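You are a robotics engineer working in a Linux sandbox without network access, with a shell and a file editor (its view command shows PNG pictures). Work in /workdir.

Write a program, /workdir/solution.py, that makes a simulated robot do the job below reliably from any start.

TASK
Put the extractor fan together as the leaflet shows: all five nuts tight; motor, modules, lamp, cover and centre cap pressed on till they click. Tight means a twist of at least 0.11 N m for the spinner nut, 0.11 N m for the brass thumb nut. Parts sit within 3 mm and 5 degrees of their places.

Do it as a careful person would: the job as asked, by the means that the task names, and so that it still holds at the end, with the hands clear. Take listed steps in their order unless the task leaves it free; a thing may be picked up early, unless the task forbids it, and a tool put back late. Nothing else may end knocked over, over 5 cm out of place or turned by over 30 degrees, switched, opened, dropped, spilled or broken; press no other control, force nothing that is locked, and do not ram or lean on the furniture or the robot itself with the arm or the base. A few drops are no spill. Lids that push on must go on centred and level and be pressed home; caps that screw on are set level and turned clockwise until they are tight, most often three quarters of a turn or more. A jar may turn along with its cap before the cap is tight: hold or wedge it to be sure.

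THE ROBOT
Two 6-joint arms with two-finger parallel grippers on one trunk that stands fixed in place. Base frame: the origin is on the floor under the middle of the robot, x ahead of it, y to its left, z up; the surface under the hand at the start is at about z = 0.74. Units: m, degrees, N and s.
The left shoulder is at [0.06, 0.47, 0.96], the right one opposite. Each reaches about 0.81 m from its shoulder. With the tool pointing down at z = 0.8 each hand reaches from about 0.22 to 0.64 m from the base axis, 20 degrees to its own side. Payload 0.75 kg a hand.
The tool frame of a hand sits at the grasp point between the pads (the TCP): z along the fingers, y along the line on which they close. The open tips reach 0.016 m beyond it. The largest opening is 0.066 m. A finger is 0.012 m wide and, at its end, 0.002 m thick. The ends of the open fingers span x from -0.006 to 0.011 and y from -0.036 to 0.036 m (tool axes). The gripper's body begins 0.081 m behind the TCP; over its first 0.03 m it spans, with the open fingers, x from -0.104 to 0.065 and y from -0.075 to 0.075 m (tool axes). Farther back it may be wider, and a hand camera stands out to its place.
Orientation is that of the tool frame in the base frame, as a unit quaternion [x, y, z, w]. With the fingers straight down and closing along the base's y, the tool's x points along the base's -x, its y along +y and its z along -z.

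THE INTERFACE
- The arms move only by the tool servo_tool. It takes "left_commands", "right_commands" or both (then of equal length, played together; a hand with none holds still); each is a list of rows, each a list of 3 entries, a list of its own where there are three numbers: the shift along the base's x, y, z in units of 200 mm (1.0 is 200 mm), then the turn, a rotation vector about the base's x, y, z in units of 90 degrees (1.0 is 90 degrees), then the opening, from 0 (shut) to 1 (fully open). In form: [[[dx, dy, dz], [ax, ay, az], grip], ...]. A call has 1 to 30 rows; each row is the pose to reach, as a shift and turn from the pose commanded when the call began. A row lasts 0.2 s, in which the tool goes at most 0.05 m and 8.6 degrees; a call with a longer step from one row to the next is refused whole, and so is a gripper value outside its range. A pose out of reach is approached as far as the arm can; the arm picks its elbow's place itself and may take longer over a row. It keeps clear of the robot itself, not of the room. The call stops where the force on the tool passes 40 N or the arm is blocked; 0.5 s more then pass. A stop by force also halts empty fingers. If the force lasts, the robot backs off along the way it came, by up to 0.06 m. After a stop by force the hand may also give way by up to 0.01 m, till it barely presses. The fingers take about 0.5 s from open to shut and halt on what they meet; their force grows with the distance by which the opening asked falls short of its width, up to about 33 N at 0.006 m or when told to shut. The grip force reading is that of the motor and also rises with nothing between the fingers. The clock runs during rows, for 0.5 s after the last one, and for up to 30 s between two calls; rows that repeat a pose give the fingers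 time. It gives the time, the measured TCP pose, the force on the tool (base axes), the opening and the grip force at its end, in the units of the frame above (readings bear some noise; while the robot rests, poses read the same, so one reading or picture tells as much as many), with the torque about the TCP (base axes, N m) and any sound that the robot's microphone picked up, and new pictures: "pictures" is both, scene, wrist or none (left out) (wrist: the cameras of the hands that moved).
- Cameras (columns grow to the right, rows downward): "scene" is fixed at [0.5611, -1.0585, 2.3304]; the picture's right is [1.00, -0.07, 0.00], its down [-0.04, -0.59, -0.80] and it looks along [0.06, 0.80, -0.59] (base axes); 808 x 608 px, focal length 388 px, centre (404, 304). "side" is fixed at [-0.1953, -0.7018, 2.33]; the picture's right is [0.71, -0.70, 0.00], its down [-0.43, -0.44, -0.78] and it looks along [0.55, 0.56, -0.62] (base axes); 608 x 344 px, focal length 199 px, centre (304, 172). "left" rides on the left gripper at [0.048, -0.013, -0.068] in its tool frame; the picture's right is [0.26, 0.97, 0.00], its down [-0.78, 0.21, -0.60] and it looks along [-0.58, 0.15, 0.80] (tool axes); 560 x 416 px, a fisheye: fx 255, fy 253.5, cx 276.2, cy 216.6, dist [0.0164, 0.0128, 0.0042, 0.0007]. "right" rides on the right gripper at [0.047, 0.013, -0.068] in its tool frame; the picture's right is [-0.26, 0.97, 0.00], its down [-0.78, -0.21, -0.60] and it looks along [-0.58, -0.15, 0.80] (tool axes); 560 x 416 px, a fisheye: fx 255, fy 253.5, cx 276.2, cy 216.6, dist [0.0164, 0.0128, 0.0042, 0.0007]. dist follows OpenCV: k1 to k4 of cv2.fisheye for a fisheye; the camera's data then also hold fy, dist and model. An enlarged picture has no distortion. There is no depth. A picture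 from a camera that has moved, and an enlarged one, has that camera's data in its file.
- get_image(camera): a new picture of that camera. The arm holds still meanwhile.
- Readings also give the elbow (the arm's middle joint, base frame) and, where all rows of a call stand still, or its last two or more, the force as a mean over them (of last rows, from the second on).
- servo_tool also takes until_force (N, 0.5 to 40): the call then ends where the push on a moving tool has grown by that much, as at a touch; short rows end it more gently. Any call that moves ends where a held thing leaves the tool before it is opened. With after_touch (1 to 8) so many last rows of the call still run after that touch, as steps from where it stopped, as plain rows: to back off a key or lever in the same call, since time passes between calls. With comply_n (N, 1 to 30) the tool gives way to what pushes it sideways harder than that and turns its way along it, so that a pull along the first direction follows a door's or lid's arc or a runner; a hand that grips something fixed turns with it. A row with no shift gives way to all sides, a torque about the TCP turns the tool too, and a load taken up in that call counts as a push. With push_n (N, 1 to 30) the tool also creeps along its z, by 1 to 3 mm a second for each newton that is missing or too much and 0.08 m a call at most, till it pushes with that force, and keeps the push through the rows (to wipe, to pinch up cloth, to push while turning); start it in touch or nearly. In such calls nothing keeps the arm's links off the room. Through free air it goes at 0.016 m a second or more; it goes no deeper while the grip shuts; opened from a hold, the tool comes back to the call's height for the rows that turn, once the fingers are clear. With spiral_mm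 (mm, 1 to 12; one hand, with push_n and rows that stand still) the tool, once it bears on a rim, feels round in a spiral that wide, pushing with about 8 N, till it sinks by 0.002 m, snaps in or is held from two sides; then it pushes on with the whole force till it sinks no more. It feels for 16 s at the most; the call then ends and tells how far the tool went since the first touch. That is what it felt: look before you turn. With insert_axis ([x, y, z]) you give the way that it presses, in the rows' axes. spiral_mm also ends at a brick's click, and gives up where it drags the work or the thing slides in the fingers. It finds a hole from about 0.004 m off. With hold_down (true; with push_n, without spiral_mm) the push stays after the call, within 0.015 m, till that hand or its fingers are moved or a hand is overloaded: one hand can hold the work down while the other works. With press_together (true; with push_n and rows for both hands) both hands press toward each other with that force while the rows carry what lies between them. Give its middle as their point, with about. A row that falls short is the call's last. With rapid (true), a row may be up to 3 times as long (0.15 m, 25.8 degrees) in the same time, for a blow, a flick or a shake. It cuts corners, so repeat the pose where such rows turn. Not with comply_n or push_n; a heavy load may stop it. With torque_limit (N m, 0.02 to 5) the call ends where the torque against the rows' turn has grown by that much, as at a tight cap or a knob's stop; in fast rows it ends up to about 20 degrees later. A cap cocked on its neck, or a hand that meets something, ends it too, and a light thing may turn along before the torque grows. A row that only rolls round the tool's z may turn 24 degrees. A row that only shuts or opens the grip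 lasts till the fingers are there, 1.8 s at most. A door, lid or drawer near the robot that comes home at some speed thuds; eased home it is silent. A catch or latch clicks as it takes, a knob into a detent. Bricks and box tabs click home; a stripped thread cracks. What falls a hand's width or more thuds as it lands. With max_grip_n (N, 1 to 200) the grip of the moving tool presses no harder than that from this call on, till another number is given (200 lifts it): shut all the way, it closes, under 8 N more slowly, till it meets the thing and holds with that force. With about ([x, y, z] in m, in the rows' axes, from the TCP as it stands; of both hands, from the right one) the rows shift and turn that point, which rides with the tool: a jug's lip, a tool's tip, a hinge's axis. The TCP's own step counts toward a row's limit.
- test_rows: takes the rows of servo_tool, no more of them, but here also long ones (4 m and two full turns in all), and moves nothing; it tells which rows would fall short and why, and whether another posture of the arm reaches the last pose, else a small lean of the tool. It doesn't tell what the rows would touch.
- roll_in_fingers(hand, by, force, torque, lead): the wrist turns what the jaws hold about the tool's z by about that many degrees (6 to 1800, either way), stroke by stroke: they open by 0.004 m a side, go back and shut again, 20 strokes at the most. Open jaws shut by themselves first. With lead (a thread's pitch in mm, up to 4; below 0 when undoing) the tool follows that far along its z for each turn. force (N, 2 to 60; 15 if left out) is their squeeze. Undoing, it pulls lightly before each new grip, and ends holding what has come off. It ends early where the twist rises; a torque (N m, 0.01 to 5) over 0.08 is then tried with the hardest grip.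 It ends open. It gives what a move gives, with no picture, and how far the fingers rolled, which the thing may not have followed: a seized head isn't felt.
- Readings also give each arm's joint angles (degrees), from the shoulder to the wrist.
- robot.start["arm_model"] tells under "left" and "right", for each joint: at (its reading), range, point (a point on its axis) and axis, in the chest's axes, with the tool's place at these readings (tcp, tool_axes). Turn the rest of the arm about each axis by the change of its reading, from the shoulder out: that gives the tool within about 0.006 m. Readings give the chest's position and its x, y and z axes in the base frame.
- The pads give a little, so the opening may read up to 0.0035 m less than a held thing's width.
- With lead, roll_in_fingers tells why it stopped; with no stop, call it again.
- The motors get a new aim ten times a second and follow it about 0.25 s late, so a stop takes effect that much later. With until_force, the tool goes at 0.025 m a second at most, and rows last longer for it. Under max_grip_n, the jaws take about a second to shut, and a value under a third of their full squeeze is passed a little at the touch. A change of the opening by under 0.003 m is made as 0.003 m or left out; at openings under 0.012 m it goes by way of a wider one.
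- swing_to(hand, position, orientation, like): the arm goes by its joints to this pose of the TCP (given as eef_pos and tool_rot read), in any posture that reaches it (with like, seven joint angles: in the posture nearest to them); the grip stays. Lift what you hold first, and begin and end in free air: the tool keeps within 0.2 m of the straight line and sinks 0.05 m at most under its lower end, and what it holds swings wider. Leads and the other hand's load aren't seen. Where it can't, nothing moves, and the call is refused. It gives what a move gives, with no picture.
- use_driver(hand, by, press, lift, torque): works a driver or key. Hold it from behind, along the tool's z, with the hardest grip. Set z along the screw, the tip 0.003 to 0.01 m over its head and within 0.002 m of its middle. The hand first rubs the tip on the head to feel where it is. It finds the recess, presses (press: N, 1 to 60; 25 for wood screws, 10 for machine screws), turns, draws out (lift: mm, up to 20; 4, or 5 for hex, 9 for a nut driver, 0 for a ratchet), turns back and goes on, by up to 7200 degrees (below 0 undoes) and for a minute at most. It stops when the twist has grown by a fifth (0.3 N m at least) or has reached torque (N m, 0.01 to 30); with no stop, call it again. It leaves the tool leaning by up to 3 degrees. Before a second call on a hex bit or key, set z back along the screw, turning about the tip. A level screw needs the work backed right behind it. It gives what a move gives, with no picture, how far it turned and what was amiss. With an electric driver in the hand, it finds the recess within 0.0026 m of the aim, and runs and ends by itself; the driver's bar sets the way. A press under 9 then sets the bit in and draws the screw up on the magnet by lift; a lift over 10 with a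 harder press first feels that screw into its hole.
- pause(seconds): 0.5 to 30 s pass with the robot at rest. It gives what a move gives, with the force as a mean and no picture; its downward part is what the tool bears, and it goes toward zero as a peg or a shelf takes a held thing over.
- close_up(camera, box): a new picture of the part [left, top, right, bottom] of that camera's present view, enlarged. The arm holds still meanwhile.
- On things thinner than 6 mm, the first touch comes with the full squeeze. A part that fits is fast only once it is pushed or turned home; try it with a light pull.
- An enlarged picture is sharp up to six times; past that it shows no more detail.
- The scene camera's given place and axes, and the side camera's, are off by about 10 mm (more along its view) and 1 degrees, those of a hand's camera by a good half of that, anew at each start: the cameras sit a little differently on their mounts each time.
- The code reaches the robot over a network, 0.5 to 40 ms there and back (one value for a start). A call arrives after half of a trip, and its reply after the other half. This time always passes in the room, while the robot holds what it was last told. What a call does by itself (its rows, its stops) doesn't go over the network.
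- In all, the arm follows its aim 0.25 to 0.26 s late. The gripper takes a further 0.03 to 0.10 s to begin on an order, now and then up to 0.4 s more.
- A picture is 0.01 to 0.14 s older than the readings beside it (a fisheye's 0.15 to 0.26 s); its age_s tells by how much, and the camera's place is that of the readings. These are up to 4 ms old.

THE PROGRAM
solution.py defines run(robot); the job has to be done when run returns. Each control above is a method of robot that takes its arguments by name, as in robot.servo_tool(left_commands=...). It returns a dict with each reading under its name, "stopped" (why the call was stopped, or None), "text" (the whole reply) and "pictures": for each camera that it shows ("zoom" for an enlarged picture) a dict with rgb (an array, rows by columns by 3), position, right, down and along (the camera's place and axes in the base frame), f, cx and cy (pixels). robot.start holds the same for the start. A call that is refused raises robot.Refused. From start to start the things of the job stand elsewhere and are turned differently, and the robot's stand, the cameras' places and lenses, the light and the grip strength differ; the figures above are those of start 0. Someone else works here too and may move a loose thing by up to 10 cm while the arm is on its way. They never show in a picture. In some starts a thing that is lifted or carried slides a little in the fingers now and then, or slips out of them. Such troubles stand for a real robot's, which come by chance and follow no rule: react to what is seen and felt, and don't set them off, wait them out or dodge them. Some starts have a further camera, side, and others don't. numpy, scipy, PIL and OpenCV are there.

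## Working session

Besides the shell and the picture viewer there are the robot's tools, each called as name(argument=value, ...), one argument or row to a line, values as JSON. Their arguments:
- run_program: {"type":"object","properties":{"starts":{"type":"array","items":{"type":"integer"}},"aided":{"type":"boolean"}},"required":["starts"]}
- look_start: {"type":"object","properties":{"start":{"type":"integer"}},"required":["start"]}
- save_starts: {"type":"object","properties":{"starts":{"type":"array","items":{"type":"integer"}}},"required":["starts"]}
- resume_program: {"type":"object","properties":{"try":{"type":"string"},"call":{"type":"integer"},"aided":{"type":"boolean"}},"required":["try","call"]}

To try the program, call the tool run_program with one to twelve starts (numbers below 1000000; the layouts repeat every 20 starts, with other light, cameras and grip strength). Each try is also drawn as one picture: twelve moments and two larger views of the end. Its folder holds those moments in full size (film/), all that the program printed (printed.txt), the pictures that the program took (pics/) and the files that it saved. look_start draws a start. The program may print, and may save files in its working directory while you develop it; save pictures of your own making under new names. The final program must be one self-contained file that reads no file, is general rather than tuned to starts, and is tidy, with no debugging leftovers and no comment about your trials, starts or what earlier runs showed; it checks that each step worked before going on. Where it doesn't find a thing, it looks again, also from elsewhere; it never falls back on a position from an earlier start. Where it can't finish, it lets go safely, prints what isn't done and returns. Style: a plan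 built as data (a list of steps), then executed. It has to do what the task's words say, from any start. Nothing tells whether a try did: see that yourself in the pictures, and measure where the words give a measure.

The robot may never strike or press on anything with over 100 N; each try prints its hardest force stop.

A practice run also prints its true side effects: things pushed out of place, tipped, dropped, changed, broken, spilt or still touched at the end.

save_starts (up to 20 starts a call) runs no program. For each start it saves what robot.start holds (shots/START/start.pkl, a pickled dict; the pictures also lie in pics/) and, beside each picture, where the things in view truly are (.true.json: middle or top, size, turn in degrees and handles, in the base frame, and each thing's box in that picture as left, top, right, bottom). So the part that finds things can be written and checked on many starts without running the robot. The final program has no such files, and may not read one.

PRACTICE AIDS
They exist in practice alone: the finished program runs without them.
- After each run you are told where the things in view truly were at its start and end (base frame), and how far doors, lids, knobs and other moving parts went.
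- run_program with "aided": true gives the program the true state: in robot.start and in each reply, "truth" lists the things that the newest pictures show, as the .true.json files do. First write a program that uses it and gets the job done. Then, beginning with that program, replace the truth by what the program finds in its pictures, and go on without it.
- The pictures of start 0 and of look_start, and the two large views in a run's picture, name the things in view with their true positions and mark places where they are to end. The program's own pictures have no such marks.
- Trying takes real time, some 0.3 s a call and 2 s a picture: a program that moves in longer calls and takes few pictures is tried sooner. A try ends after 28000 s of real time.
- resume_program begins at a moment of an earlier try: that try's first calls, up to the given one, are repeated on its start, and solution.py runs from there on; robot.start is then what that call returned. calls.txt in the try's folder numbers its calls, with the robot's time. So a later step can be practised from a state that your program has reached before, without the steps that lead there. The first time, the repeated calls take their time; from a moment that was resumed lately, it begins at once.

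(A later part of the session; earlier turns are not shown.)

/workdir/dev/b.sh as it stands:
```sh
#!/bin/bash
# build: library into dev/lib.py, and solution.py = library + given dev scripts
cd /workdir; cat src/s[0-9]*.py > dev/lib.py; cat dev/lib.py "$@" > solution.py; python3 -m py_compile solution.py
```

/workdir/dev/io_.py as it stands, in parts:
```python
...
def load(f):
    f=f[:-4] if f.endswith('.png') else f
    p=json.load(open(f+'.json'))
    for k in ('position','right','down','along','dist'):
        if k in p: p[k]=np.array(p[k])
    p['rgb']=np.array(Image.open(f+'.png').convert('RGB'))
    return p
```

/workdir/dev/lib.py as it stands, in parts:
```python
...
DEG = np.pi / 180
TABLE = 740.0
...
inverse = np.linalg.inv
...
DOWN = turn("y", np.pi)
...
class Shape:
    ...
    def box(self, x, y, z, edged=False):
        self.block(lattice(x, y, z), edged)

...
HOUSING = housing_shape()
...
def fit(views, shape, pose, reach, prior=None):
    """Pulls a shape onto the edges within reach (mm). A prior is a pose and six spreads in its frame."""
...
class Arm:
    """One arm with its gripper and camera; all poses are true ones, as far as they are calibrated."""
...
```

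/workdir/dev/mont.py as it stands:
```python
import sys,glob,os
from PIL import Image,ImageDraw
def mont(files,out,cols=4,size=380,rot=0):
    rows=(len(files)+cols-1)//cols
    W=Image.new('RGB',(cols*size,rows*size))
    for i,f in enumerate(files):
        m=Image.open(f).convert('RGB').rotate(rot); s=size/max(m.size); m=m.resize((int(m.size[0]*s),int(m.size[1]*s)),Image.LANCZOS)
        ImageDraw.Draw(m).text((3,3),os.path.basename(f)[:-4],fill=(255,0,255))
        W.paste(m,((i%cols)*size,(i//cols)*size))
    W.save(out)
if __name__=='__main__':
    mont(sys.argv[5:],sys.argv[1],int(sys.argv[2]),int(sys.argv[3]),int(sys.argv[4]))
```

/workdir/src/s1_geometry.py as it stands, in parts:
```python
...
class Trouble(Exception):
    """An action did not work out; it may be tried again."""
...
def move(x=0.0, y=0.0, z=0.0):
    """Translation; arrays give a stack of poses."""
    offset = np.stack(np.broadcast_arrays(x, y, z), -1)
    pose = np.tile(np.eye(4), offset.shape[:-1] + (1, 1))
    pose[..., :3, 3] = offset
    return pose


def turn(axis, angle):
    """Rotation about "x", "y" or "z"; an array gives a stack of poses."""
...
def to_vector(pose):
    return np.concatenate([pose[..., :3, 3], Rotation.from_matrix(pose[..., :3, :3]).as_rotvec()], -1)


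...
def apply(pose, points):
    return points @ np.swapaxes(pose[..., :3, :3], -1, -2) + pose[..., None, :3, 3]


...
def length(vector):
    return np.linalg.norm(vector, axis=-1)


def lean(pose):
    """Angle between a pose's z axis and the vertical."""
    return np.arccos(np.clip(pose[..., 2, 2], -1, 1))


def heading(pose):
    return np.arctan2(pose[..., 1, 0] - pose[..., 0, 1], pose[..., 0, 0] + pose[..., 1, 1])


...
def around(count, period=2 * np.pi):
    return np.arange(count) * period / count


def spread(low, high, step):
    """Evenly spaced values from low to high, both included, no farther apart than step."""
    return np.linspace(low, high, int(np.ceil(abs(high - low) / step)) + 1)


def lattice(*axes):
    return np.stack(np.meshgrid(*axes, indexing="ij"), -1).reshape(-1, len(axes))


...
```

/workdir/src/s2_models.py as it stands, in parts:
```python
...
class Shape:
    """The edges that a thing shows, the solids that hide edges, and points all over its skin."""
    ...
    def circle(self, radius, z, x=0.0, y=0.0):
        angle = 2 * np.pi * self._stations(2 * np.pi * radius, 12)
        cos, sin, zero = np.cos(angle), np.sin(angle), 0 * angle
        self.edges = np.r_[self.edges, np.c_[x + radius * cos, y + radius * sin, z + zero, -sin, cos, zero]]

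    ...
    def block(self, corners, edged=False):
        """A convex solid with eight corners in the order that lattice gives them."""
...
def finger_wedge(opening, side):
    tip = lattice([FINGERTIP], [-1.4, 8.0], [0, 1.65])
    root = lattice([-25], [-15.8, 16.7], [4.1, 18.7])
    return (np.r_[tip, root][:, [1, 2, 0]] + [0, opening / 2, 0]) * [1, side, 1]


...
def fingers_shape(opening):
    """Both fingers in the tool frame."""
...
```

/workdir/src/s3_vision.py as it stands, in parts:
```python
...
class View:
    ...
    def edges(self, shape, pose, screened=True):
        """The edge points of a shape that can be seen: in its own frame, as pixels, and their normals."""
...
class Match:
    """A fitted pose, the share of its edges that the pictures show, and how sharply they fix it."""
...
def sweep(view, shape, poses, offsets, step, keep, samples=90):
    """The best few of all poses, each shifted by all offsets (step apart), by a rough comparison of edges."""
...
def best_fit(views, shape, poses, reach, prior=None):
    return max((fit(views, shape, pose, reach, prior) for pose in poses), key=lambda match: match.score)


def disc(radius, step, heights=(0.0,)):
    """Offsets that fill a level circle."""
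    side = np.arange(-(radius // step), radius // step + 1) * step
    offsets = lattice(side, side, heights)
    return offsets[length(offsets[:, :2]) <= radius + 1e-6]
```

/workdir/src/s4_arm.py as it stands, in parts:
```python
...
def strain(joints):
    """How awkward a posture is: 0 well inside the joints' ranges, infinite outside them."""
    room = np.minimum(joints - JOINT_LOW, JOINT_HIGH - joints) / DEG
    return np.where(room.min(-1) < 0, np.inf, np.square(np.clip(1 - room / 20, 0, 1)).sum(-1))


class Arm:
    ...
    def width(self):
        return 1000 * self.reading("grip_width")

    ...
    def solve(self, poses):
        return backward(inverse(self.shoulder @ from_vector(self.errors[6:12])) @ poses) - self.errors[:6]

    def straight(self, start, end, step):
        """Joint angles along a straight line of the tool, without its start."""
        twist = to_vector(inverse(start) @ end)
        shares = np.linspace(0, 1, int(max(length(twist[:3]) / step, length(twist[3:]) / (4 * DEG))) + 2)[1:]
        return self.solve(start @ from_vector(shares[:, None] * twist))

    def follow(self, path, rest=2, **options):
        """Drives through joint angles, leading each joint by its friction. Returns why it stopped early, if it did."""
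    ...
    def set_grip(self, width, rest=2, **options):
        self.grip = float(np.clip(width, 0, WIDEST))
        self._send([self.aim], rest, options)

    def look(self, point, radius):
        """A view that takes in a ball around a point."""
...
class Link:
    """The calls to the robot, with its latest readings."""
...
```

```bash
cd /workdir/src; cat > s5_motion.py <<'E'
# ------------------------------------------------------------------------------ free movement

class Terrain:
    """A height map of the things on the table."""

    CORNER, CELL, CELLS = np.array([100.0, -860.0]), 2.0, (440, 860)

    def __init__(self, things):
        heights = np.full(self.CELLS, TABLE, np.float32)
        for shape, pose in things:
            points = apply(pose, shape.skin)
            gapless = np.full(self.CELLS, TABLE, np.float32)
            np.maximum.at(gapless, self._cells(points), points[:, 2])
            size = int(np.ceil(shape.spacing / self.CELL)) | 1
            heights = np.maximum(heights, cv2.morphologyEx(gapless, cv2.MORPH_CLOSE, np.ones((size, size))))
        self.heights = heights
        self.near = cv2.dilate(heights, cv2.getStructuringElement(cv2.MORPH_ELLIPSE, (3, 3)))
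        self.far = cv2.dilate(heights, cv2.getStructuringElement(cv2.MORPH_ELLIPSE, (13, 13)))

    def _cells(self, points):
        cells = ((points[..., :2] - self.CORNER) / self.CELL).astype(int)
        return np.clip(cells[..., 0], 0, self.CELLS[0] - 1), np.clip(cells[..., 1], 0, self.CELLS[1] - 1)

    def height(self, points):
        return self.heights[self._cells(points)]

    def gap(self, poses, points, wide=False):
        """For each pose, how far its lowest point stays above what is under or close beside it."""
        points = apply(poses, points)
        return (points[..., 2] - (self.far if wide else self.near)[self._cells(points)]).min(-1)

    def room(self, poses, opening, wide=False):
        """For each tool pose, the gap under the hand."""
        fingers, body = hand_points(round(opening))
        return np.minimum(self.gap(poses, fingers, wide), self.gap(poses, body, True) - 4)


@lru_cache(maxsize=None)
def hand_points(opening):
    """Points on the fingers and on the rest of the hand, in the tool frame."""
    fingers, body = Shape(5.0), Shape(19.0)
    for side in (-1, 1):
        fingers.block(finger_wedge(opening, side))
        body.box((-12, 12), side * (opening / 2 + np.array([12, 26])), (-81, -40))
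    body.box((35, 62), (-30, 30), (-81, -66))
    body.box((-100, 62), (-72, 72), (-111, -81))
    wrist = Shape(45.0)
    wrist.box((-85, 70), (-60, 60), (-250, -111))
    return np.unique(fingers.skin.round(1), axis=0), np.unique(np.r_[body.skin, wrist.skin].round(1), axis=0)


def route(arm, goal, terrain, margin=14.0):
    """The lowest way to a tool pose that goes up, across and down clear of the terrain, as joint angles."""
    start = arm.tool()
    for level in min(start[2, 3], goal[2, 3]) + np.arange(0, 320, 12):
        above = [move(z=max(0, level - pose[2, 3])) @ pose for pose in (start, goal)]
        first, last = arm.solve(np.array(above))
        samples = np.linspace(first, last, int(np.abs(last - first).max() / (1.5 * DEG)) + 2)
        poses = arm.tool(samples)
        gaps = terrain.room(poses, max(arm.grip, arm.width()), wide=True)
        if arm.load:
            part, held = arm.load
            gaps = np.minimum(gaps, terrain.gap(poses @ held, part.kind.hull, wide=True))
        if gaps.min() < margin or np.isinf(strain(last)):
            continue
        pace = np.maximum(length(np.diff(poses[:, :3, 3], axis=0)) / 36,
                          length(to_vector(inverse(poses[:-1]) @ poses[1:])[:, 3:]) / (6.5 * DEG))
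        legs = [np.linspace(first, last, int(pace.max() * len(pace)) + 2)[1:]]
        if above[0][2, 3] > start[2, 3] + 1:
            legs.insert(0, np.r_[arm.straight(start, above[0], 22), [first]])
        if above[1][2, 3] > goal[2, 3] + 1:
            legs.append(np.r_[[last], arm.straight(above[1], goal, 22)])
        return np.concatenate(legs)
    return None


def travel(arm, goal, terrain):
    path = route(arm, goal, terrain)
    if path is None:
        raise Trouble(f"the {arm.name} hand has no free way")
    stopped = arm.follow(path)
    if stopped:
        raise Trouble(f"the {arm.name} hand was stopped: {stopped}")


def effort(arm, poses):
    """The cost of going to each of the tool poses: an awkward posture and a long way both count."""
    joints = arm.solve(poses)
    return strain(joints) + np.abs(joints - arm.joints()) @ [0.2, 0.2, 0.2, 0.2, 0.2, 0.12]


def viewpoints(arm, point, distance, bearings, slants, rolls):
    """Tool poses that show a point clear of the fingers, from the given bearings and slants off the vertical."""
    sight = move(*arm.mount()[:3, 3]) @ turn("y", -15 * DEG) @ turn("x", -4 * DEG * arm.side)
    bearing, slant, roll = lattice(bearings, slants, rolls).T
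    eyes = move(*point) @ turn("z", bearing) @ turn("y", slant) @ turn("z", roll - bearing) @ move(z=distance)
    return eyes @ DOWN @ inverse(sight)


def go_to_best(arm, poses, costs, terrain, margin=14.0):
    """Travels to the cheapest of the tool poses that is free and can be reached; returns its index."""
    costs = costs + effort(arm, poses)
    order = np.argsort(costs)[:np.isfinite(costs).sum()]
    for batch in np.array_split(order, len(order) // 60 + 1):
        for index in batch[terrain.room(poses[batch], max(arm.grip, arm.width()), wide=True) > margin][:4]:
            if route(arm, poses[index], terrain) is not None:
                travel(arm, poses[index], terrain)
                return index
    raise Trouble(f"the {arm.name} hand cannot get there")


def park(arm, terrain):
    poses = arm.shoulder @ move(220, -30 * arm.side, 30) @ turn("z", np.arange(-90, 91, 30) * DEG) @ DOWN
    if length(arm.tool()[:3, 3] - poses[0, :3, 3]) > 60:
        go_to_best(arm, poses, 0.0, terrain)


# -------------------------------------------------------------------------------- calibration

ERROR_SPREAD = np.r_[[1.5 * DEG] * 6, [4.0] * 3, [0.15 * DEG] * 3, [6.0] * 3, [0.6 * DEG] * 3]


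def whitener(match, millimetres, degrees):
    """Scales a match's pose error to units of its spread, allowing for what the pictures cannot tell."""
    floor = np.diag(np.square([millimetres] * 3 + [degrees * DEG] * 3))
    return np.linalg.cholesky(inverse(inverse(match.information + 1e-4 * np.eye(6)) + floor)).T


def calibrate(arm, finger_sights, housing_sights, housing=None):
    """Fits the arm's errors to matches in its camera's frame. Returns the housing's pose and each sight's misfit."""
    joints = np.array([angles for angles, _ in housing_sights]).reshape(-1, 6)
    matches = finger_sights + [match for _, match in housing_sights]
    seen = inverse(np.array([match.pose for match in matches]))
    scales = np.array([whitener(match, 0.3, 0.3) for match in finger_sights]
                      + [whitener(match, 0.15, 0.06) for _, match in housing_sights])

    def housing_pose(values):
        return move(values[18], values[19], TABLE) @ turn("z", values[20])

    def misfits(values):
        mount = arm.mount(values[:18])
        expected = [inverse(mount)] * len(finger_sights)
        if len(joints):
            expected += list(inverse(arm.tool(joints, values[:18]) @ mount) @ housing_pose(values))
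        return (scales @ to_vector(seen @ np.array(expected))[..., None])[..., 0]

    spreads = np.r_[ERROR_SPREAD, (1e3, 1e3, 1e3) if housing is None else (0.5, 0.5, 0.2 * DEG)]
    if housing is None:
        housing = arm.tool(joints[-1]) @ arm.mount() @ matches[-1].pose if len(joints) else np.eye(4)
    centre = np.r_[np.zeros(18), housing[:2, 3], heading(housing)]
    values = np.r_[arm.errors, centre[18:]]
    for tolerance in (1e3, 1e3, 30, 10, 5, 5):
        misfit = misfits(values)
        weight = 1 / np.sqrt(1 + np.square(length(misfit) / tolerance))[:, None]
        jacobian = np.array([((misfits(values + step) - misfit) * weight).ravel() for step in 1e-5 * np.eye(21)]).T / 1e-5
        values = values - np.linalg.solve(jacobian.T @ jacobian + np.diag(spreads ** -2.0),
                                          jacobian.T @ (misfit * weight).ravel() + (values - centre) / spreads ** 2)
    arm.errors = values[:18]
    return housing_pose(values), length(misfits(values))[len(finger_sights):]


def in_camera(view, match):
    return Match(inverse(view.pose) @ match.pose, match.score, match.information)


def sight_fingers(arm, opening, reach):
    """Where the camera sees its own fingers, or None."""
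    arm.set_grip(opening, rest=3)
    tool = arm.tool()
    view = arm.look(tool[:3, 3], 62)
    view.screens = []
    shape = fingers_shape(round(arm.width()))
    offsets = lattice(*[spread(-reach, reach, 2.0)] * 3)
    poses = [sweep(view, shape, [tool], part, 2.0, 1)[0] for part in np.array_split(offsets, 6)]
    match = max((fit([view], shape, pose, 3.0, (pose, [9, 9, 9] + [0.02] * 3)) for pose in poses), key=lambda m: m.score)
    return in_camera(view, match) if match.score > 0.3 else None


def search_housing(view, centre, radius):
    """Looks for the housing at any heading within radius of a point of the table."""
    found = []
    for x, y, _ in disc(radius, 90.0):
        poses = move(centre[0] + x, centre[1] + y, TABLE) @ turn("z", around(45))
        found += sweep(view, HOUSING, poses, disc(66, 6.0), 6.0, 2, samples=150)
    rough = sorted((fit([view], HOUSING, pose, 8.0) for pose in found), key=lambda match: -match.score)
    return best_fit([view], HOUSING, [match.pose @ turn("z", angle) for match in rough[:2] for angle in (0, -0.05, 0.05)], 8.0)


def refind_housing(view, pose, radius):
    """Fits the housing where it is expected, then within radius of there, then anywhere near."""
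    match = fit([view], HOUSING, pose, min(radius, 4.0))
    if match.score < HOUSING_SEEN:
        poses = pose @ turn("z", np.arange(-8, 9, 4) * DEG)
        match = best_fit([view], HOUSING, sweep(view, HOUSING, poses, disc(radius, 4.0, (-9, 0, 9)), 4.0, 3, 200), 6.0)
    if match.score < HOUSING_SEEN:
        match = search_housing(view, pose[:3, 3], 95)
    return match


HOUSING_SEEN = 0.3


E
cat > ../dev/h.py <<'E'
# ---- dev harness
import pickle, time, sys
np.set_printoptions(precision=2, suppress=True, linewidth=200)
FR=[]; VIEWS=[]
_learn0=Arm._learn
def _learn1(s,recent,before,after,trend):
    FR.append((s.name,before,after,s.aim.copy(),trend.copy(),s.sag.copy(),s.band.copy(),recent)); _learn0(s,recent,before,after,trend)
Arm._learn=_learn1
_look0=Arm.look
def _look1(s,point,radius):
    v=_look0(s,point,radius); VIEWS.append(dict(n=s.link.count,arm=s.name,joints=s.joints(),pose=v.pose,tool=s.tool(),width=s.width(),point=point,f=v.focal,centre=v.centre,truth=s.link.readings.get('truth'))); return v
Arm.look=_look1
_call0=Link.call
def _call1(s,name,**k):
    s.count=getattr(s,'count',0)+1; return _call0(s,name,**k)
Link.call=_call1
def dump(**k): pickle.dump(dict(FR=FR,VIEWS=VIEWS,**k),open('log.pkl','wb'))
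def overlay(view,items,name):
    im=cv2.resize(view.rgb,None,fx=2,fy=2,interpolation=cv2.INTER_CUBIC)
    for shape,pose in items:
        for p in (view.edges(shape,pose)[1]+.5)*2-.5: cv2.circle(im,tuple(int(c) for c in np.rint(p*16)),16,(255,0,255),-1,cv2.LINE_AA,4)
    if name: cv2.imwrite(name,im[...,::-1])
    return im
E
cat > ../dev/e8.py <<'E'
def run(robot):
    link=Link(robot); arms=[Arm(link,n) for n in('left','right')]
    wall=Shape(4.0); wall.box((590,800),(-300,400),(0,270))
    low=Shape(4.0); low.box((230,600),(-650,650),(0,80))
    terrain=Terrain([(wall,move(z=TABLE)),(low,move(z=TABLE))]); H=None; S={}
    try:
      park(arms[1],terrain)
      for arm in arms:
        t0=time.process_time()
        centre=np.array([440,0,770.]) if H is None else H[:3,3]+[0,0,30]
        home=np.arctan2(*(arm.shoulder[:3,3]-centre)[1::-1])
        P=viewpoints(arm,centre,400,[home],np.arange(10,40,5)*DEG,around(24))
        go_to_best(arm,P,lean(P),terrain)
        fs=[]
        for w,reach in((24,16),(66,5)):
            m=sight_fingers(arm,w,reach); print('finger',m and round(m.score,2),end=' ')
            if m: fs.append(m); calibrate(arm,fs,[])
        print(arm.errors[12:15],arm.errors[15:]/DEG)
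        v=arm.look(centre,230); m=search_housing(v,centre,130) if H is None else refind_housing(v,H,50)
        print('housing',round(m.score,2),m.pose[:3,3],round(heading(m.pose)/DEG,1),round(lean(m.pose)/DEG,1),'cpu',round(time.process_time()-t0,1)); overlay(v,[(HOUSING,m.pose)],arm.name+'.png')
        hs=[(arm.joints(),in_camera(v,m))]; tie=H
        H,mis=calibrate(arm,fs,hs,tie)
        for dist,bear,slant,roll in ((260,0,25,0),(230,50,35,-50),(230,-50,35,60),(200,0,12,100),(300,0,45,-20),(220,0,15,-100)):
            centre=H[:3,3]+[0,0,30]; home=np.arctan2(*(arm.shoulder[:3,3]-centre)[1::-1])
            db,ds,dr=np.arange(-30,31,15),np.arange(-10,21,5),np.arange(-45,46,15)
            P=viewpoints(arm,centre,dist,home+(bear+db)*DEG,(slant+ds)*DEG,home+np.pi+(roll+dr)*DEG)
            go_to_best(arm,P,np.square(lattice(db,ds,dr)/[30,15,40]).sum(1),terrain)
            v=arm.look(centre,135); m=refind_housing(v,H,25); d=to_vector(inverse(H)@m.pose)
            print(' view %.2f'%m.score,d[:3],d[3:]/DEG)
            if m.score>HOUSING_SEEN: hs.append((arm.joints(),in_camera(v,m))); H,mis=calibrate(arm,fs,hs,tie)
        print(arm.name,'mis',mis,H[:3,3],round(heading(H)/DEG,1),arm.errors[:6]/DEG,arm.errors[6:9],'cpu',round(time.process_time()-t0,1)); S[arm.name]=(arm.errors,H,fs,hs)
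        for x,y in ((440,110),(440,290),(440,470),(330,290)):
            c=np.array([x,y*arm.side,750.]); home=np.arctan2(*(arm.shoulder[:3,3]-c)[1::-1])
            P=viewpoints(arm,c,330,[home],np.arange(5,40,5)*DEG,home+np.pi+np.array([-90,90])*DEG)
            go_to_best(arm,P,np.repeat(np.arange(7)*.15,2),terrain); arm.look(c,240)
        park(arm,terrain)
    finally: dump(S={k:v[:2] for k,v in S.items()})
E
cd ..; dev/b.sh dev/h.py dev/e8.py
```

```text
(no output)
```

run_program(
  starts=[0,2],
  aided=true,
)

```text
start 0: the program ran to its end; ended at 91 s after 56 calls; force stops 0; side effects: none; picture: runs/011_start0/film.png
truly, at the start (base frame, m): fan housing middle [0.442, -0.027, 0.779], turned -2.0 degrees; impeller middle [0.349, 0.444, 0.761], turned 164.0 degrees; fan grille middle [0.486, 0.338, 0.761], turned 177.0 degrees; fan motor middle [0.321, 0.216, 0.78], turned -125.0 degrees; spinner nut middle [0.534, 0.189, 0.758], turned 126.0 degrees; timer module middle [0.4, -0.192, 0.764], turned 178.0 degrees; humidity sensor middle [0.322, -0.421, 0.764], turned -19.0 degrees; pilot lamp middle [0.528, -0.367, 0.761], turned 161.0 degrees; terminal cover middle [0.381, -0.351, 0.767], turned -99.0 degrees; brass thumb nut middle [0.354, 0.291, 0.755], turned 48.0 degrees; brass thumb nut middle [0.468, 0.169, 0.75], turned 173.0 degrees; brass thumb nut middle [0.531, -0.23, 0.755], turned 30.0 degrees; brass thumb nut middle [0.577, -0.34, 0.755], turned -90.0 degrees; brass centre cap middle [0.303, -0.175, 0.752], turned 33.0 degrees; fan fittings board middle [0.433, -0.327, 0.744], turned -93.0 degrees; fan parts board middle [0.435, 0.319, 0.744], turned -93.0 degrees
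truly, at the end (base frame, m): fan housing middle [0.442, -0.027, 0.779], turned -2.0 degrees; impeller middle [0.349, 0.444, 0.761], turned 164.0 degrees; fan grille middle [0.486, 0.338, 0.761], turned 177.0 degrees; fan motor middle [0.321, 0.216, 0.78], turned -125.0 degrees; spinner nut middle [0.534, 0.189, 0.758], turned 126.0 degrees; timer module middle [0.4, -0.192, 0.764], turned 178.0 degrees; humidity sensor middle [0.322, -0.421, 0.764], turned -19.0 degrees; pilot lamp middle [0.528, -0.367, 0.761], turned 161.0 degrees; terminal cover middle [0.381, -0.351, 0.767], turned -99.0 degrees; brass thumb nut middle [0.354, 0.291, 0.755], turned 48.0 degrees; brass thumb nut middle [0.468, 0.169, 0.75], turned 173.0 degrees; brass thumb nut middle [0.531, -0.23, 0.755], turned 30.0 degrees; brass thumb nut middle [0.577, -0.34, 0.755], turned -90.0 degrees; brass centre cap middle [0.303, -0.175, 0.752], turned 33.0 degrees; fan fittings board middle [0.433, -0.327, 0.744], turned -93.0 degrees; fan parts board middle [0.435, 0.319, 0.744], turned -93.0 degrees
finger 0.74 finger 0.67 [  4.87  -8.47 -13.63] [0.33 0.31 0.  ]
housing 0.68 [452.43 -31.41 741.59] -1.3 1.8 cpu 3.4
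 view 0.67 [-1.78  1.35 -0.6 ] [ 0.15 -0.11 -0.11]
 view 0.66 [-0.55 -1.26  0.36] [-0.52 -0.4  -0.2 ]
 view 0.66 [ 0.3  -0.52  0.69] [-0.07  0.01 -0.06]
 view 0.66 [ 0.8  -0.73  0.43] [ 0.12 -0.18  0.06]
 view 0.66 [-0.07  0.62 -0.22] [ 0.01  0.01 -0.09]
 view 0.67 [-0.39  0.35 -0.26] [ 0.22  0.17 -0.  ]
left mis [0.69 2.16 3.24 1.04 4.14 2.4  2.6 ] [431.76 -30.99 740.  ] -2.6 [ 0.   -0.05  0.18 -1.37  1.64  0.62] [-0.    0.   -0.67] cpu 4.3
finger 0.6 finger 0.68 [5.41 0.14 0.71] [ 0.29 -0.81  0.27]
housing 0.65 [448.13 -31.59 740.4 ] -1.2 2.6 cpu 0.5
 view 0.68 [1.2  5.84 5.21] [ 0.61 -0.66  0.18]
 view 0.65 [ 3.11 -0.48  1.19] [ 0.14 -0.48 -0.28]
 view 0.65 [-0.42  0.39  0.11] [ 0.05 -0.16  0.06]
 view 0.69 [ 0.22 -0.13  0.08] [-0.08  0.07 -0.15]
 view 0.66 [0.04 0.38 0.12] [ 0.11  0.03 -0.06]
 view 0.67 [-0.07 -0.01  0.35] [-0.01  0.03  0.06]
right mis [1.76 1.69 1.39 2.14 1.54 2.19 1.82] [431.88 -30.94 740.  ] -2.5 [-0.6   0.14  0.1   1.17  1.16  1.25] [-7.73 -3.26  0.18] cpu 1.6

start 2: the program ran to its end; ended at 89 s after 55 calls; force stops 0; side effects: none; picture: runs/011_start2/film.png
truly, at the start (base frame, m): fan housing middle [0.386, 0.138, 0.779], turned -7.0 degrees; impeller middle [0.347, 0.528, 0.761], turned 7.0 degrees; fan grille middle [0.507, 0.549, 0.761], turned 92.0 degrees; fan motor middle [0.302, 0.283, 0.78], turned -159.0 degrees; spinner nut middle [0.455, 0.283, 0.758], turned -30.0 degrees; timer module middle [0.316, -0.394, 0.751], turned 92.0 degrees; humidity sensor middle [0.411, -0.209, 0.764], turned 92.0 degrees; pilot lamp middle [0.36, -0.162, 0.761], turned 49.0 degrees; terminal cover middle [0.307, -0.277, 0.767], turned -86.0 degrees; brass thumb nut middle [0.31, 0.388, 0.755], turned 74.0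 degrees; brass thumb nut middle [0.515, 0.272, 0.751], turned -128.0 degrees; brass thumb nut middle [0.307, -0.335, 0.755], turned -170.0 degrees; brass thumb nut middle [0.529, -0.338, 0.755], turned -102.0 degrees; brass centre cap middle [0.552, -0.094, 0.752], turned 151.0 degrees; fan fittings board middle [0.41, -0.233, 0.744], turned -94.0 degrees; fan parts board middle [0.413, 0.414, 0.744], turned -89.0 degrees
truly, at the end (base frame, m): fan housing middle [0.386, 0.138, 0.779], turned -7.0 degrees; impeller middle [0.347, 0.528, 0.761], turned 7.0 degrees; fan grille middle [0.507, 0.549, 0.761], turned 92.0 degrees; fan motor middle [0.302, 0.283, 0.78], turned -159.0 degrees; spinner nut middle [0.455, 0.283, 0.758], turned -30.0 degrees; timer module middle [0.316, -0.394, 0.751], turned 92.0 degrees; humidity sensor middle [0.411, -0.209, 0.764], turned 92.0 degrees; pilot lamp middle [0.36, -0.162, 0.761], turned 49.0 degrees; terminal cover middle [0.307, -0.277, 0.767], turned -86.0 degrees; brass thumb nut middle [0.31, 0.388, 0.755], turned 74.0 degrees; brass thumb nut middle [0.515, 0.272, 0.751], turned -128.0 degrees; brass thumb nut middle [0.307, -0.335, 0.755], turned -170.0 degrees; brass thumb nut middle [0.529, -0.338, 0.755], turned -102.0 degrees; brass centre cap middle [0.552, -0.094, 0.752], turned 151.0 degrees; fan parts board middle [0.413, 0.414, 0.744], turned -89.0 degrees; fan fittings board middle [0.41, -0.233, 0.744], turned -94.0 degrees
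finger 0.73 finger 0.68 [-5.86  2.82  2.02] [-0.47 -0.63 -0.27]
housing 0.7 [397.17 149.16 739.34] -10.7 3.1 cpu 3.2
 view 0.35 [-0.32  0.14 -1.78] [ 0.59  0.24 -0.06]
 view 0.32 [-0.77  1.07 -0.08] [ 0.02  1.1  -0.32]
 view 0.66 [ 1.17 -4.38  6.32] [-0.94 -0.54  0.43]
 view 0.67 [0.48 0.1  0.51] [-0.21 -0.15  0.19]
 view 0.39 [-0.78  2.38  0.92] [ 0.77 -0.95  0.1 ]
 view 0.68 [-0.82  2.11  0.14] [0.43 0.53 0.32]
left mis [ 2.57 18.67 30.28  0.96  1.31 19.67  2.17] [382.36 134.28 740.  ] -7.9 [-0.   -0.32  0.6  -1.99 -0.91 -2.45] [-0.    0.   -0.98] cpu 4.3
finger 0.7 finger 0.65 [ 4.96 -0.68 -7.26] [0.34 0.41 1.1 ]
housing 0.65 [382.28 128.87 726.27] -3.2 4.3 cpu 0.5
 view 0.35 [1.17 0.35 3.19] [ 0.2  -0.97 -0.18]
 view 0.66 [0.65 2.24 1.27] [-0.06  0.54  0.11]
 view 0.66 [-1.48  1.96  0.39] [0.5  0.34 0.26]
 view 0.67 [ 0.33 -0.23 -0.1 ] [-0.18  0.09 -0.06]
 view 0.64 [ 0.17 -0.25  0.19] [ 0.07 -0.07 -0.06]
 view 0.67 [0.48 0.18 0.38] [-0.14 -0.06  0.01]
right mis [ 1.21 16.76  2.1   2.48  1.74  1.78  2.89] [382.53 134.33 740.  ] -7.7 [-1.42 -0.36  0.23  3.38 -1.41  1.71] [-10.81  -3.14  -1.57] cpu 1.3
```

```bash
cd /workdir; rm -f pics/a.png; ls runs/011_start0/pics | grep png | tr '\n' ' '; python3 dev/mont.py pics/a.png 4 400 0 $(ls runs/011_start0/pics/*zoom.png | sed -n '3p;5p;10,13p;23,26p') $(ls runs/011_start2/pics/*zoom.png | sed -n '5p;11p')
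python3 - <<'E'
import pickle,numpy as np
np.set_printoptions(precision=2,suppress=True,linewidth=200)
for k in (0,2):
  FR=pickle.load(open(f'/workdir/runs/011_start{k}/log.pkl','rb'))['FR']
  for h in('left','right'):
    F=[f for f in FR if f[0]==h]; lead=np.degrees([f[3]-f[2] for f in F]); tr=np.array([f[4] for f in F])
    print(k,h,' | '.join('+%.2f(%.2f) -%.2f(%.2f)'.replace('+','').replace('-','')%(lead[tr[:,j]>0,j].mean(),lead[tr[:,j]>0,j].std(),lead[tr[:,j]<0,j].mean(),lead[tr[:,j]<0,j].std()) for j in range(6)))
E
```

```text
000_left.png 000_right.png 000_scene.png 000_side.png 005_zoom.png 007_zoom.png 008_zoom.png 011_zoom.png 013_zoom.png 016_zoom.png 018_zoom.png 021_zoom.png 023_zoom.png 026_zoom.png 028_zoom.png 030_zoom.png 033_zoom.png 038_zoom.png 040_zoom.png 041_zoom.png 044_zoom.png 046_zoom.png 050_zoom.png 053_zoom.png 056_zoom.png 058_zoom.png 061_zoom.png 063_zoom.png 065_zoom.png 068_zoom.png 0 left -0.15(0.24) -0.19(0.10) | 0.57(0.16) -1.29(0.40) | -0.24(0.49) -2.06(0.37) | 0.29(0.18) -0.00(0.23) | 0.11(0.36) -0.54(0.41) | 0.09(0.47) -0.31(0.17)
0 right 0.26(0.15) 0.16(0.18) | 0.37(0.15) -1.50(0.50) | -0.40(0.54) -1.50(0.23) | 0.13(0.17) -0.29(0.12) | 0.17(0.19) -0.21(0.33) | 0.41(0.31) 0.17(0.22)
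2 left -0.00(0.19) -0.09(0.15) | 0.22(0.24) -1.08(0.30) | -0.58(0.33) -1.74(0.76) | 0.25(0.35) -0.23(0.18) | 0.51(0.48) -0.12(0.32) | 0.20(0.28) -0.26(0.43)
2 right 0.23(0.38) 0.03(0.32) | 0.47(0.21) -1.17(0.58) | -0.28(0.64) -1.57(0.37) | 0.35(0.37) -0.06(0.24) | -0.14(0.45) -0.34(0.46) | 0.16(0.52) 0.06(0.23)
```

View /workdir/pics/a.png

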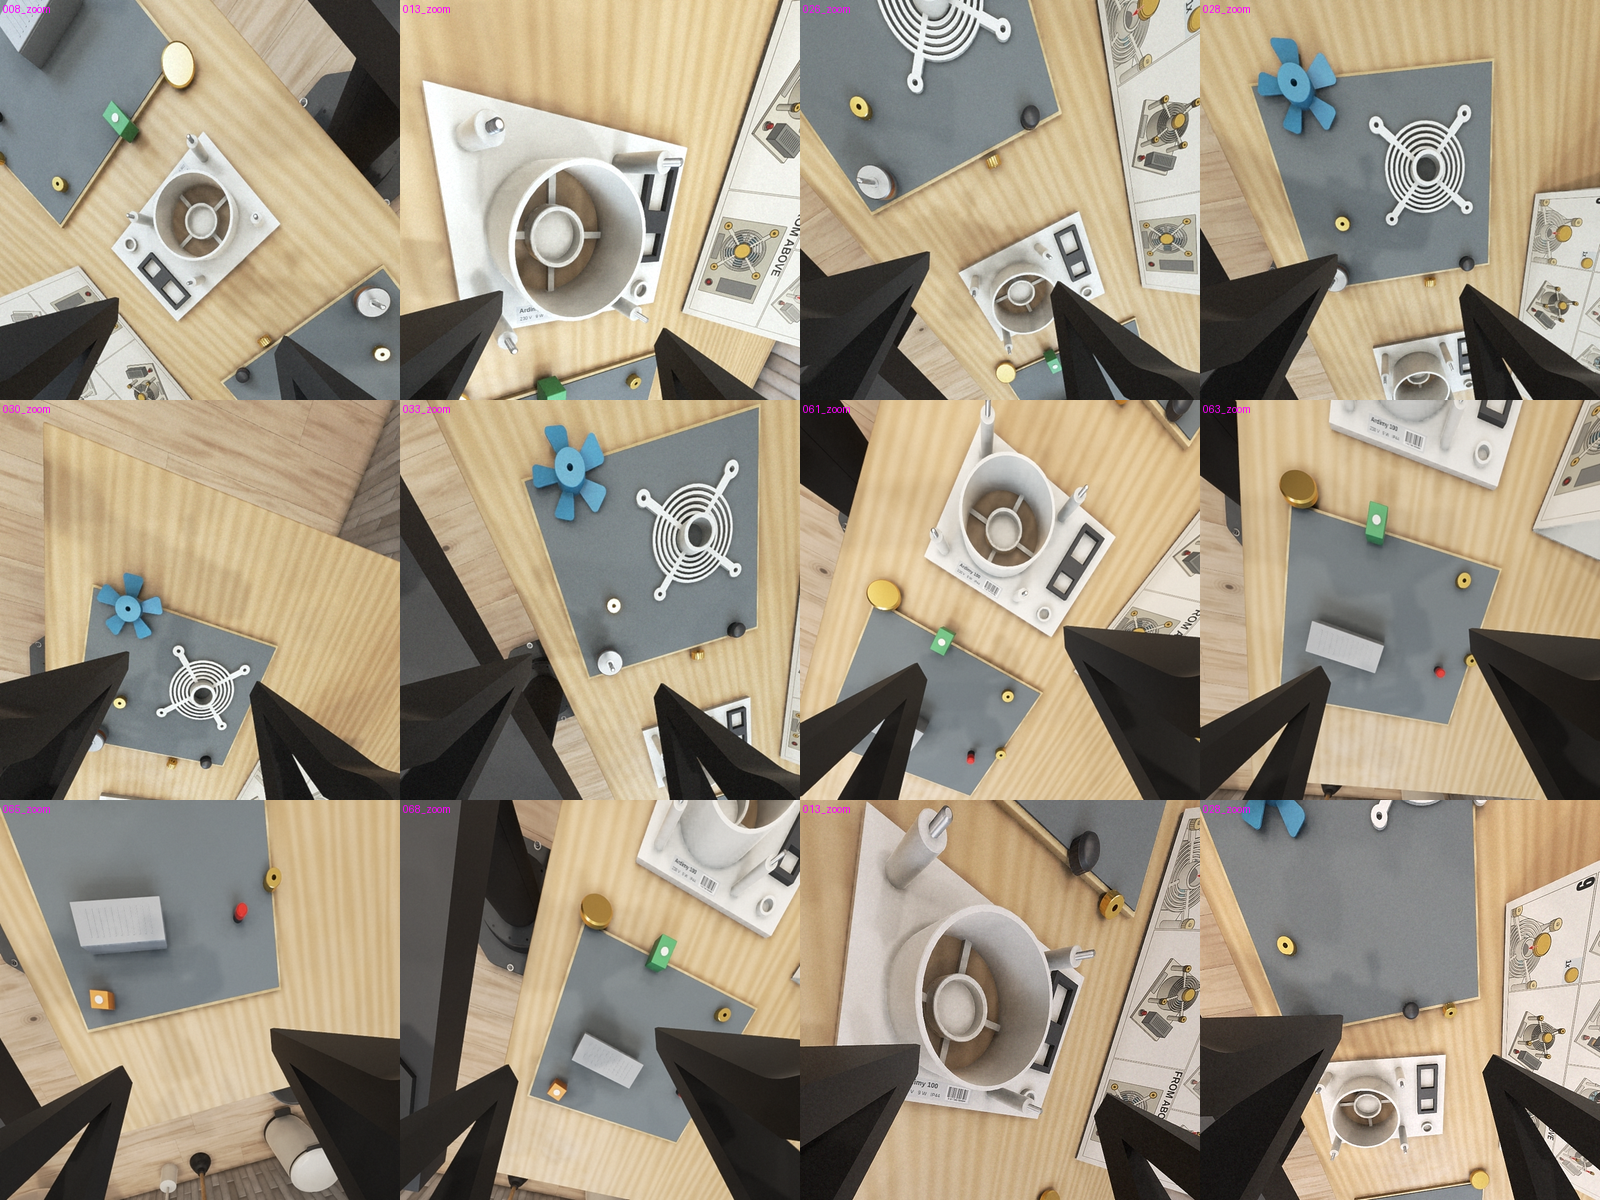

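```bash
cd /workdir; cat > dev/e9.py <<'E'
from scipy.optimize import nnls
LEAST=np.array([0.4,0.5,0.5,0.5,0.6,0.8])*DEG
def jacobian(arm,joints,tip):
    base=arm.tool(joints)@tip; moved=arm.tool(joints+1e-5*np.eye(6))@tip
    return np.c_[moved[:,:3,3]-base[:3,3],to_vector(moved@inverse(base))[:,3:]].T/1e-5
def err(arm,goal,tip):
    a,b=arm.tool()@tip,goal@tip; return np.r_[b[:3,3]-a[:3,3],to_vector(b@inverse(a))[3:]]
def run(robot):
    link=Link(robot); arm=Arm(link,'left'); rng=np.random.default_rng(1); T=Terrain([]); tip=move(z=20); W=np.r_[1,1,.2,25,25,12]
    for k in range(7):
        goal=move(rng.uniform(290,400),rng.uniform(20,120),rng.uniform(900,930))@turn('z',rng.uniform(-2,0))@DOWN
        q=arm.solve(goal); d=q-arm.solve(move(z=14)@goal); d=np.where(d<0,-1,1)*np.maximum(abs(d),LEAST)
        travel(arm,arm.tool(q-4*d),T); arm.follow([q-2.4*d]); arm.follow([q-d]); out=[]
        print('hover',(arm.joints()-(q-d))/DEG*np.sign(d),'tr',arm.trend*np.sign(d))
        goal=move(*rng.normal(0,1,2))@goal
        for share in (.65,1,1,1):
            s=np.sign(d); e=err(arm,goal,tip); x,_=nnls(W[:,None]*jacobian(arm,arm.joints(),tip)*s,W*e); b=arm.joints(); a0=arm.aim
            arm.follow([b+share*s*x]); e=err(arm,goal,tip); out.append('%s %.2f'%(e[:3],length(e[3:])/DEG))
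            if k<2: print('   want',share*x/DEG,'cmd',(arm.aim-a0)*s/DEG,'got',(arm.joints()-b)*s/DEG)
        print(k,*out)
E
dev/b.sh dev/h.py dev/e9.py
```

```text
(no output)
```

run_program(
  starts=[3],
  aided=true,
)

```text
start 3: the program crashed; ended at 31 s after 22 calls; force stops 1, the hardest at 40 N; side effects: none; picture: runs/012_start3/film.png
truly, at the start (base frame, m): fan housing middle [0.438, 0.001, 0.779], turned -74.0 degrees; impeller middle [0.442, 0.325, 0.761], turned 171.0 degrees; fan grille middle [0.578, 0.401, 0.761], turned -95.0 degrees; fan motor middle [0.338, 0.213, 0.78], turned 11.0 degrees; spinner nut middle [0.402, 0.452, 0.758], turned -137.0 degrees; timer module middle [0.468, -0.283, 0.764], turned 107.0 degrees; humidity sensor middle [0.304, -0.212, 0.764], turned 122.0 degrees; pilot lamp middle [0.289, -0.25, 0.761], turned 166.0 degrees; terminal cover middle [0.525, -0.46, 0.765], turned -129.0 degrees; brass thumb nut middle [0.322, 0.45, 0.755], turned 131.0 degrees; brass thumb nut middle [0.525, 0.213, 0.755], turned 90.0 degrees; brass thumb nut middle [0.554, -0.379, 0.755], turned -132.0 degrees; brass thumb nut middle [0.581, -0.218, 0.755], turned 108.0 degrees; brass centre cap middle [0.338, -0.357, 0.756], turned 31.0 degrees; fan fittings board middle [0.438, -0.315, 0.744], turned -86.0 degrees; fan parts board middle [0.447, 0.324, 0.744], turned -89.0 degrees
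truly, at the end (base frame, m): fan housing middle [0.438, 0.001, 0.779], turned -74.0 degrees; impeller middle [0.442, 0.325, 0.761], turned 171.0 degrees; fan grille middle [0.578, 0.401, 0.761], turned -95.0 degrees; fan motor middle [0.338, 0.213, 0.78], turned 11.0 degrees; spinner nut middle [0.402, 0.452, 0.758], turned -137.0 degrees; timer module middle [0.468, -0.283, 0.764], turned 107.0 degrees; humidity sensor middle [0.304, -0.212, 0.764], turned 122.0 degrees; pilot lamp middle [0.289, -0.25, 0.761], turned 166.0 degrees; terminal cover middle [0.525, -0.46, 0.765], turned -129.0 degrees; brass thumb nut middle [0.322, 0.45, 0.755], turned 131.0 degrees; brass thumb nut middle [0.525, 0.213, 0.755], turned 90.0 degrees; brass thumb nut middle [0.554, -0.379, 0.755], turned -132.0 degrees; brass thumb nut middle [0.581, -0.218, 0.755], turned 108.0 degrees; brass centre cap middle [0.338, -0.357, 0.756], turned 31.0 degrees; fan fittings board middle [0.438, -0.315, 0.744], turned -86.0 degrees; fan parts board middle [0.447, 0.324, 0.744], turned -89.0 degrees
hover [-0.07 -0.15  0.13  0.06 -0.24 -0.37] tr [1. 1. 1. 1. 1. 1.]
   want [0.38 0.68 0.81 0.29 1.63 0.85] cmd [0.38 0.68 0.81 0.29 1.63 0.85] got [0.51 0.51 1.02 0.1  1.76 1.4 ]
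   want [0.09 0.59 0.17 0.32 0.73 0.  ] cmd [0.09 0.59 0.17 0.32 0.73 0.  ] got [ 0.04  0.71  0.13  0.52  0.81 -0.14]
   want [0.   0.   0.05 0.   0.   0.  ] cmd [ 0.    0.    0.05  0.   -0.    0.  ] got [-0.03  0.04  0.01  0.08 -0.03 -0.06]
   want [0. 0. 0. 0. 0. 0.] cmd [ 0.  0.  0.  0. -0.  0.] got [ 0.02  0.04 -0.01  0.    0.03  0.02]
0 [ 2.19  0.27 -5.48] 0.33 [-0.44  0.05  0.82] 0.18 [-0.34 -0.19  1.22] 0.27 [-0.54 -0.19  1.52] 0.27
hover [ 0.49 -0.82  0.16 -0.01  0.52 -0.41] tr [-1.  1.  1. -1.  1.  1.]
   want [0.   0.72 1.31 0.4  1.27 0.84] cmd [0.   0.72 1.31 0.9  1.27 0.84] got [-0.82  0.36  1.37  0.79  1.11  3.01]
   want [0.89 0.83 0.52 0.   0.79 0.  ] cmd [ 1.29  0.83  0.52 -0.    0.79  0.  ] got [-1.22  1.77  0.79  0.31  0.8   2.92]
   want [2.27 0.   0.   0.05 0.57 0.  ] cmd [2.27 0.   0.   0.05 0.57 0.  ] got [2.01 0.05 0.44 0.   0.7  0.02]
   want [0.27 0.   0.   0.1  0.54 0.  ] cmd [0.27 0.   0.   0.1  0.54 0.  ] got [ 0.24  0.01 -0.01 -0.   -0.01  0.08]
1 [  6.33   4.98 -10.21] 2.57 [17.69 10.15  9.88] 6.69 [ 2.85 -0.38 12.58] 4.70 [ 1.15 -1.68 12.58] 4.54
hover [-0.06  0.13 -0.31 -0.1  -0.29 -0.36] tr [1. 1. 1. 1. 1. 1.]
2 [ 0.6  -0.54 -3.9 ] 0.62 [ 0.2  -0.29  0.7 ] 0.19 [-0.2  -0.49  1.7 ] 0.19 [-0.42 -0.73  2.7 ] 0.16
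Traceback (most recent call last):
  File "solution.py", line 911, in run
    travel(arm,arm.tool(q-4*d),T); arm.follow([q-2.4*d]); arm.follow([q-d]); out=[]
    ~~~~~~^^^^^^^^^^^^^^^^^^^^^^^
  File "solution.py", line 756, in travel
    raise Trouble(f"the {arm.name} hand was stopped: {stopped}")
<run_path>.Trouble: the left hand was stopped: stopped in row 5 (left hand): the force on the tool passed its limit at 40 N (the readings are from after the stop) (hand on the other arm); the commanded pose is now the measured one
```

```bash
cd /workdir; python3 - <<'E'
s=open('dev/e9.py').read()
s=s.replace("    for k in range(7):","    park(Arm(link,'right'),T)\n    for k in range(9):").replace("if k<2:","if k<3:").replace("        print('hover'","        if k<3: print('hover'")
open('dev/e9.py','w').write(s)
E
dev/b.sh dev/h.py dev/e9.py
```

```text
(no output)
```

run_program(
  starts=[3],
  aided=true,
)

```text
start 3: the program ran to its end; ended at 84 s after 64 calls; force stops 0; side effects: none; picture: runs/013_start3/film.png
truly, at the start (base frame, m): fan housing middle [0.438, 0.001, 0.779], turned -74.0 degrees; impeller middle [0.442, 0.325, 0.761], turned 171.0 degrees; fan grille middle [0.578, 0.401, 0.761], turned -95.0 degrees; fan motor middle [0.338, 0.213, 0.78], turned 11.0 degrees; spinner nut middle [0.402, 0.452, 0.758], turned -137.0 degrees; timer module middle [0.468, -0.283, 0.764], turned 107.0 degrees; humidity sensor middle [0.304, -0.212, 0.764], turned 122.0 degrees; pilot lamp middle [0.289, -0.25, 0.761], turned 166.0 degrees; terminal cover middle [0.525, -0.46, 0.765], turned -129.0 degrees; brass thumb nut middle [0.322, 0.45, 0.755], turned 131.0 degrees; brass thumb nut middle [0.525, 0.213, 0.755], turned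 90.0 degrees; brass thumb nut middle [0.554, -0.379, 0.755], turned -132.0 degrees; brass thumb nut middle [0.581, -0.218, 0.755], turned 108.0 degrees; brass centre cap middle [0.338, -0.357, 0.756], turned 31.0 degrees; fan fittings board middle [0.438, -0.315, 0.744], turned -86.0 degrees; fan parts board middle [0.447, 0.324, 0.744], turned -89.0 degrees
truly, at the end (base frame, m): fan housing middle [0.438, 0.001, 0.779], turned -74.0 degrees; impeller middle [0.442, 0.325, 0.761], turned 171.0 degrees; fan grille middle [0.578, 0.401, 0.761], turned -95.0 degrees; fan motor middle [0.338, 0.213, 0.78], turned 11.0 degrees; spinner nut middle [0.402, 0.452, 0.758], turned -137.0 degrees; timer module middle [0.468, -0.283, 0.764], turned 107.0 degrees; humidity sensor middle [0.304, -0.212, 0.764], turned 122.0 degrees; pilot lamp middle [0.289, -0.25, 0.761], turned 166.0 degrees; terminal cover middle [0.525, -0.46, 0.765], turned -129.0 degrees; brass thumb nut middle [0.322, 0.45, 0.755], turned 131.0 degrees; brass thumb nut middle [0.525, 0.213, 0.755], turned 90.0 degrees; brass thumb nut middle [0.554, -0.379, 0.755], turned -132.0 degrees; brass thumb nut middle [0.581, -0.218, 0.755], turned 108.0 degrees; brass centre cap middle [0.338, -0.357, 0.756], turned 31.0 degrees; fan parts board middle [0.447, 0.324, 0.744], turned -89.0 degrees; fan fittings board middle [0.438, -0.315, 0.744], turned -86.0 degrees
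0.12 -0.11 -0.14  0.28] tr [1. 1. 1. 1. 1. 1.]
   want [0.29 0.63 0.81 0.39 1.57 0.43] cmd [0.29 0.63 0.81 0.39 1.57 0.43] got [0.17 0.78 0.84 0.52 1.76 0.13]
   want [0.28 0.23 0.34 0.09 0.64 0.52] cmd [0.28 0.23 0.34 0.09 0.64 0.52] got [0.19 0.22 0.44 0.1  0.9  0.61]
   want [0.08 0.   0.07 0.   0.   0.  ] cmd [ 0.08  0.    0.07  0.   -0.    0.  ] got [ 0.05  0.02  0.05 -0.09 -0.01  0.08]
   want [0.05 0.   0.01 0.05 0.   0.  ] cmd [ 0.05  0.    0.01  0.05 -0.    0.  ] got [0.1  0.05 0.08 0.08 0.05 0.07]
0 [ 2.15  1.39 -3.48] 0.29 [0.27 0.73 0.42] 0.25 [0.41 0.43 0.82] 0.22 [-0.19 -0.51  1.62] 0.19
hover [-0.06  0.13 -0.23 -0.19 -0.06 -0.15] tr [1. 1. 1. 1. 1. 1.]
   want [0.32 0.13 1.52 0.45 1.63 0.62] cmd [0.32 0.13 1.52 0.45 1.63 0.62] got [0.5  0.17 1.58 0.94 1.93 1.11]
   want [0.09 0.1  0.64 0.   0.53 0.02] cmd [ 0.09  0.1   0.64 -0.    0.53  0.02] got [ 0.05  0.05  0.94 -0.02  0.76  0.05]
   want [0.03 0.   0.   0.   0.12 0.  ] cmd [ 0.03  0.    0.   -0.    0.12  0.  ] got [ 0.05 -0.02  0.09  0.    0.07  0.05]
   want [0.   0.   0.   0.04 0.16 0.  ] cmd [0.   0.   0.   0.04 0.16 0.  ] got [0.   0.01 0.02 0.   0.03 0.  ]
1 [-0.    1.38 -4.21] 0.33 [ 0.54 -0.19  1.09] 0.24 [ 0.24 -0.59  1.39] 0.24 [ 0.24 -0.59  1.59] 0.24
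hover [-0.11 -0.14  0.62 -0.15  0.47  0.22] tr [1. 1. 1. 1. 1. 1.]
   want [0.32 0.67 0.49 0.42 1.17 0.4 ] cmd [0.32 0.67 0.49 0.42 1.17 0.4 ] got [0.42 0.39 0.68 0.27 1.06 0.33]
   want [0.08 0.66 0.05 0.38 0.74 0.27] cmd [0.08 0.66 0.05 0.38 0.74 0.27] got [ 0.22  1.05 -0.01  0.7   0.94 -0.05]
   want [0.   0.   0.09 0.   0.   0.05] cmd [ 0.    0.    0.09  0.   -0.    0.05] got [-0.02  0.04  0.21 -0.06  0.11  0.14]
   want [0.   0.   0.   0.03 0.07 0.  ] cmd [ 0.    0.    0.    0.03  0.07 -0.  ] got [ 0.   -0.02  0.09  0.    0.07 -0.  ]
2 [ 0.41 -1.93 -5.5 ] 0.59 [-0.38  0.48  2.8 ] 0.33 [ 0.03 -0.28  4.2 ] 0.37 [ 0.13 -0.48  4.5 ] 0.37
3 [ 0.65  2.05 -3.69] 0.41 [ 0.72  0.36 -0.79] 0.53 [-0.18 -0.14 -0.39] 0.53 [-0.18 -0.34  0.01] 0.53
4 [ 0.54  0.44 -6.36] 0.24 [-0.03  0.81  1.24] 0.27 [0.04 0.38 3.14] 0.41 [0.07 0.25 3.34] 0.51
5 [ 2.73  1.6  -5.8 ] 0.12 [1.19 0.61 0.  ] 0.06 [-0.05 -0.76  0.9 ] 0.26 [-0.59 -0.94  1.4 ] 0.24
6 [-1.44  0.86 -5.23] 0.51 [-0.36 -0.75 -0.73] 0.38 [-0.69 -1.04  0.87] 0.35 [-0.47 -1.39  1.47] 0.42
7 [ 1.47 -1.58 -4.72] 0.11 [ 0.83 -1.11  1.68] 0.36 [-1.09  0.49  2.08] 0.32 [-0.73 -0.68  3.98] 0.11
8 [ 0.18  0.89 -6.89] 0.52 [-0.97 -0.53 -0.29] 0.26 [-0.23 -0.6   0.91] 0.33 [-0.07 -0.8   1.41] 0.46
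```

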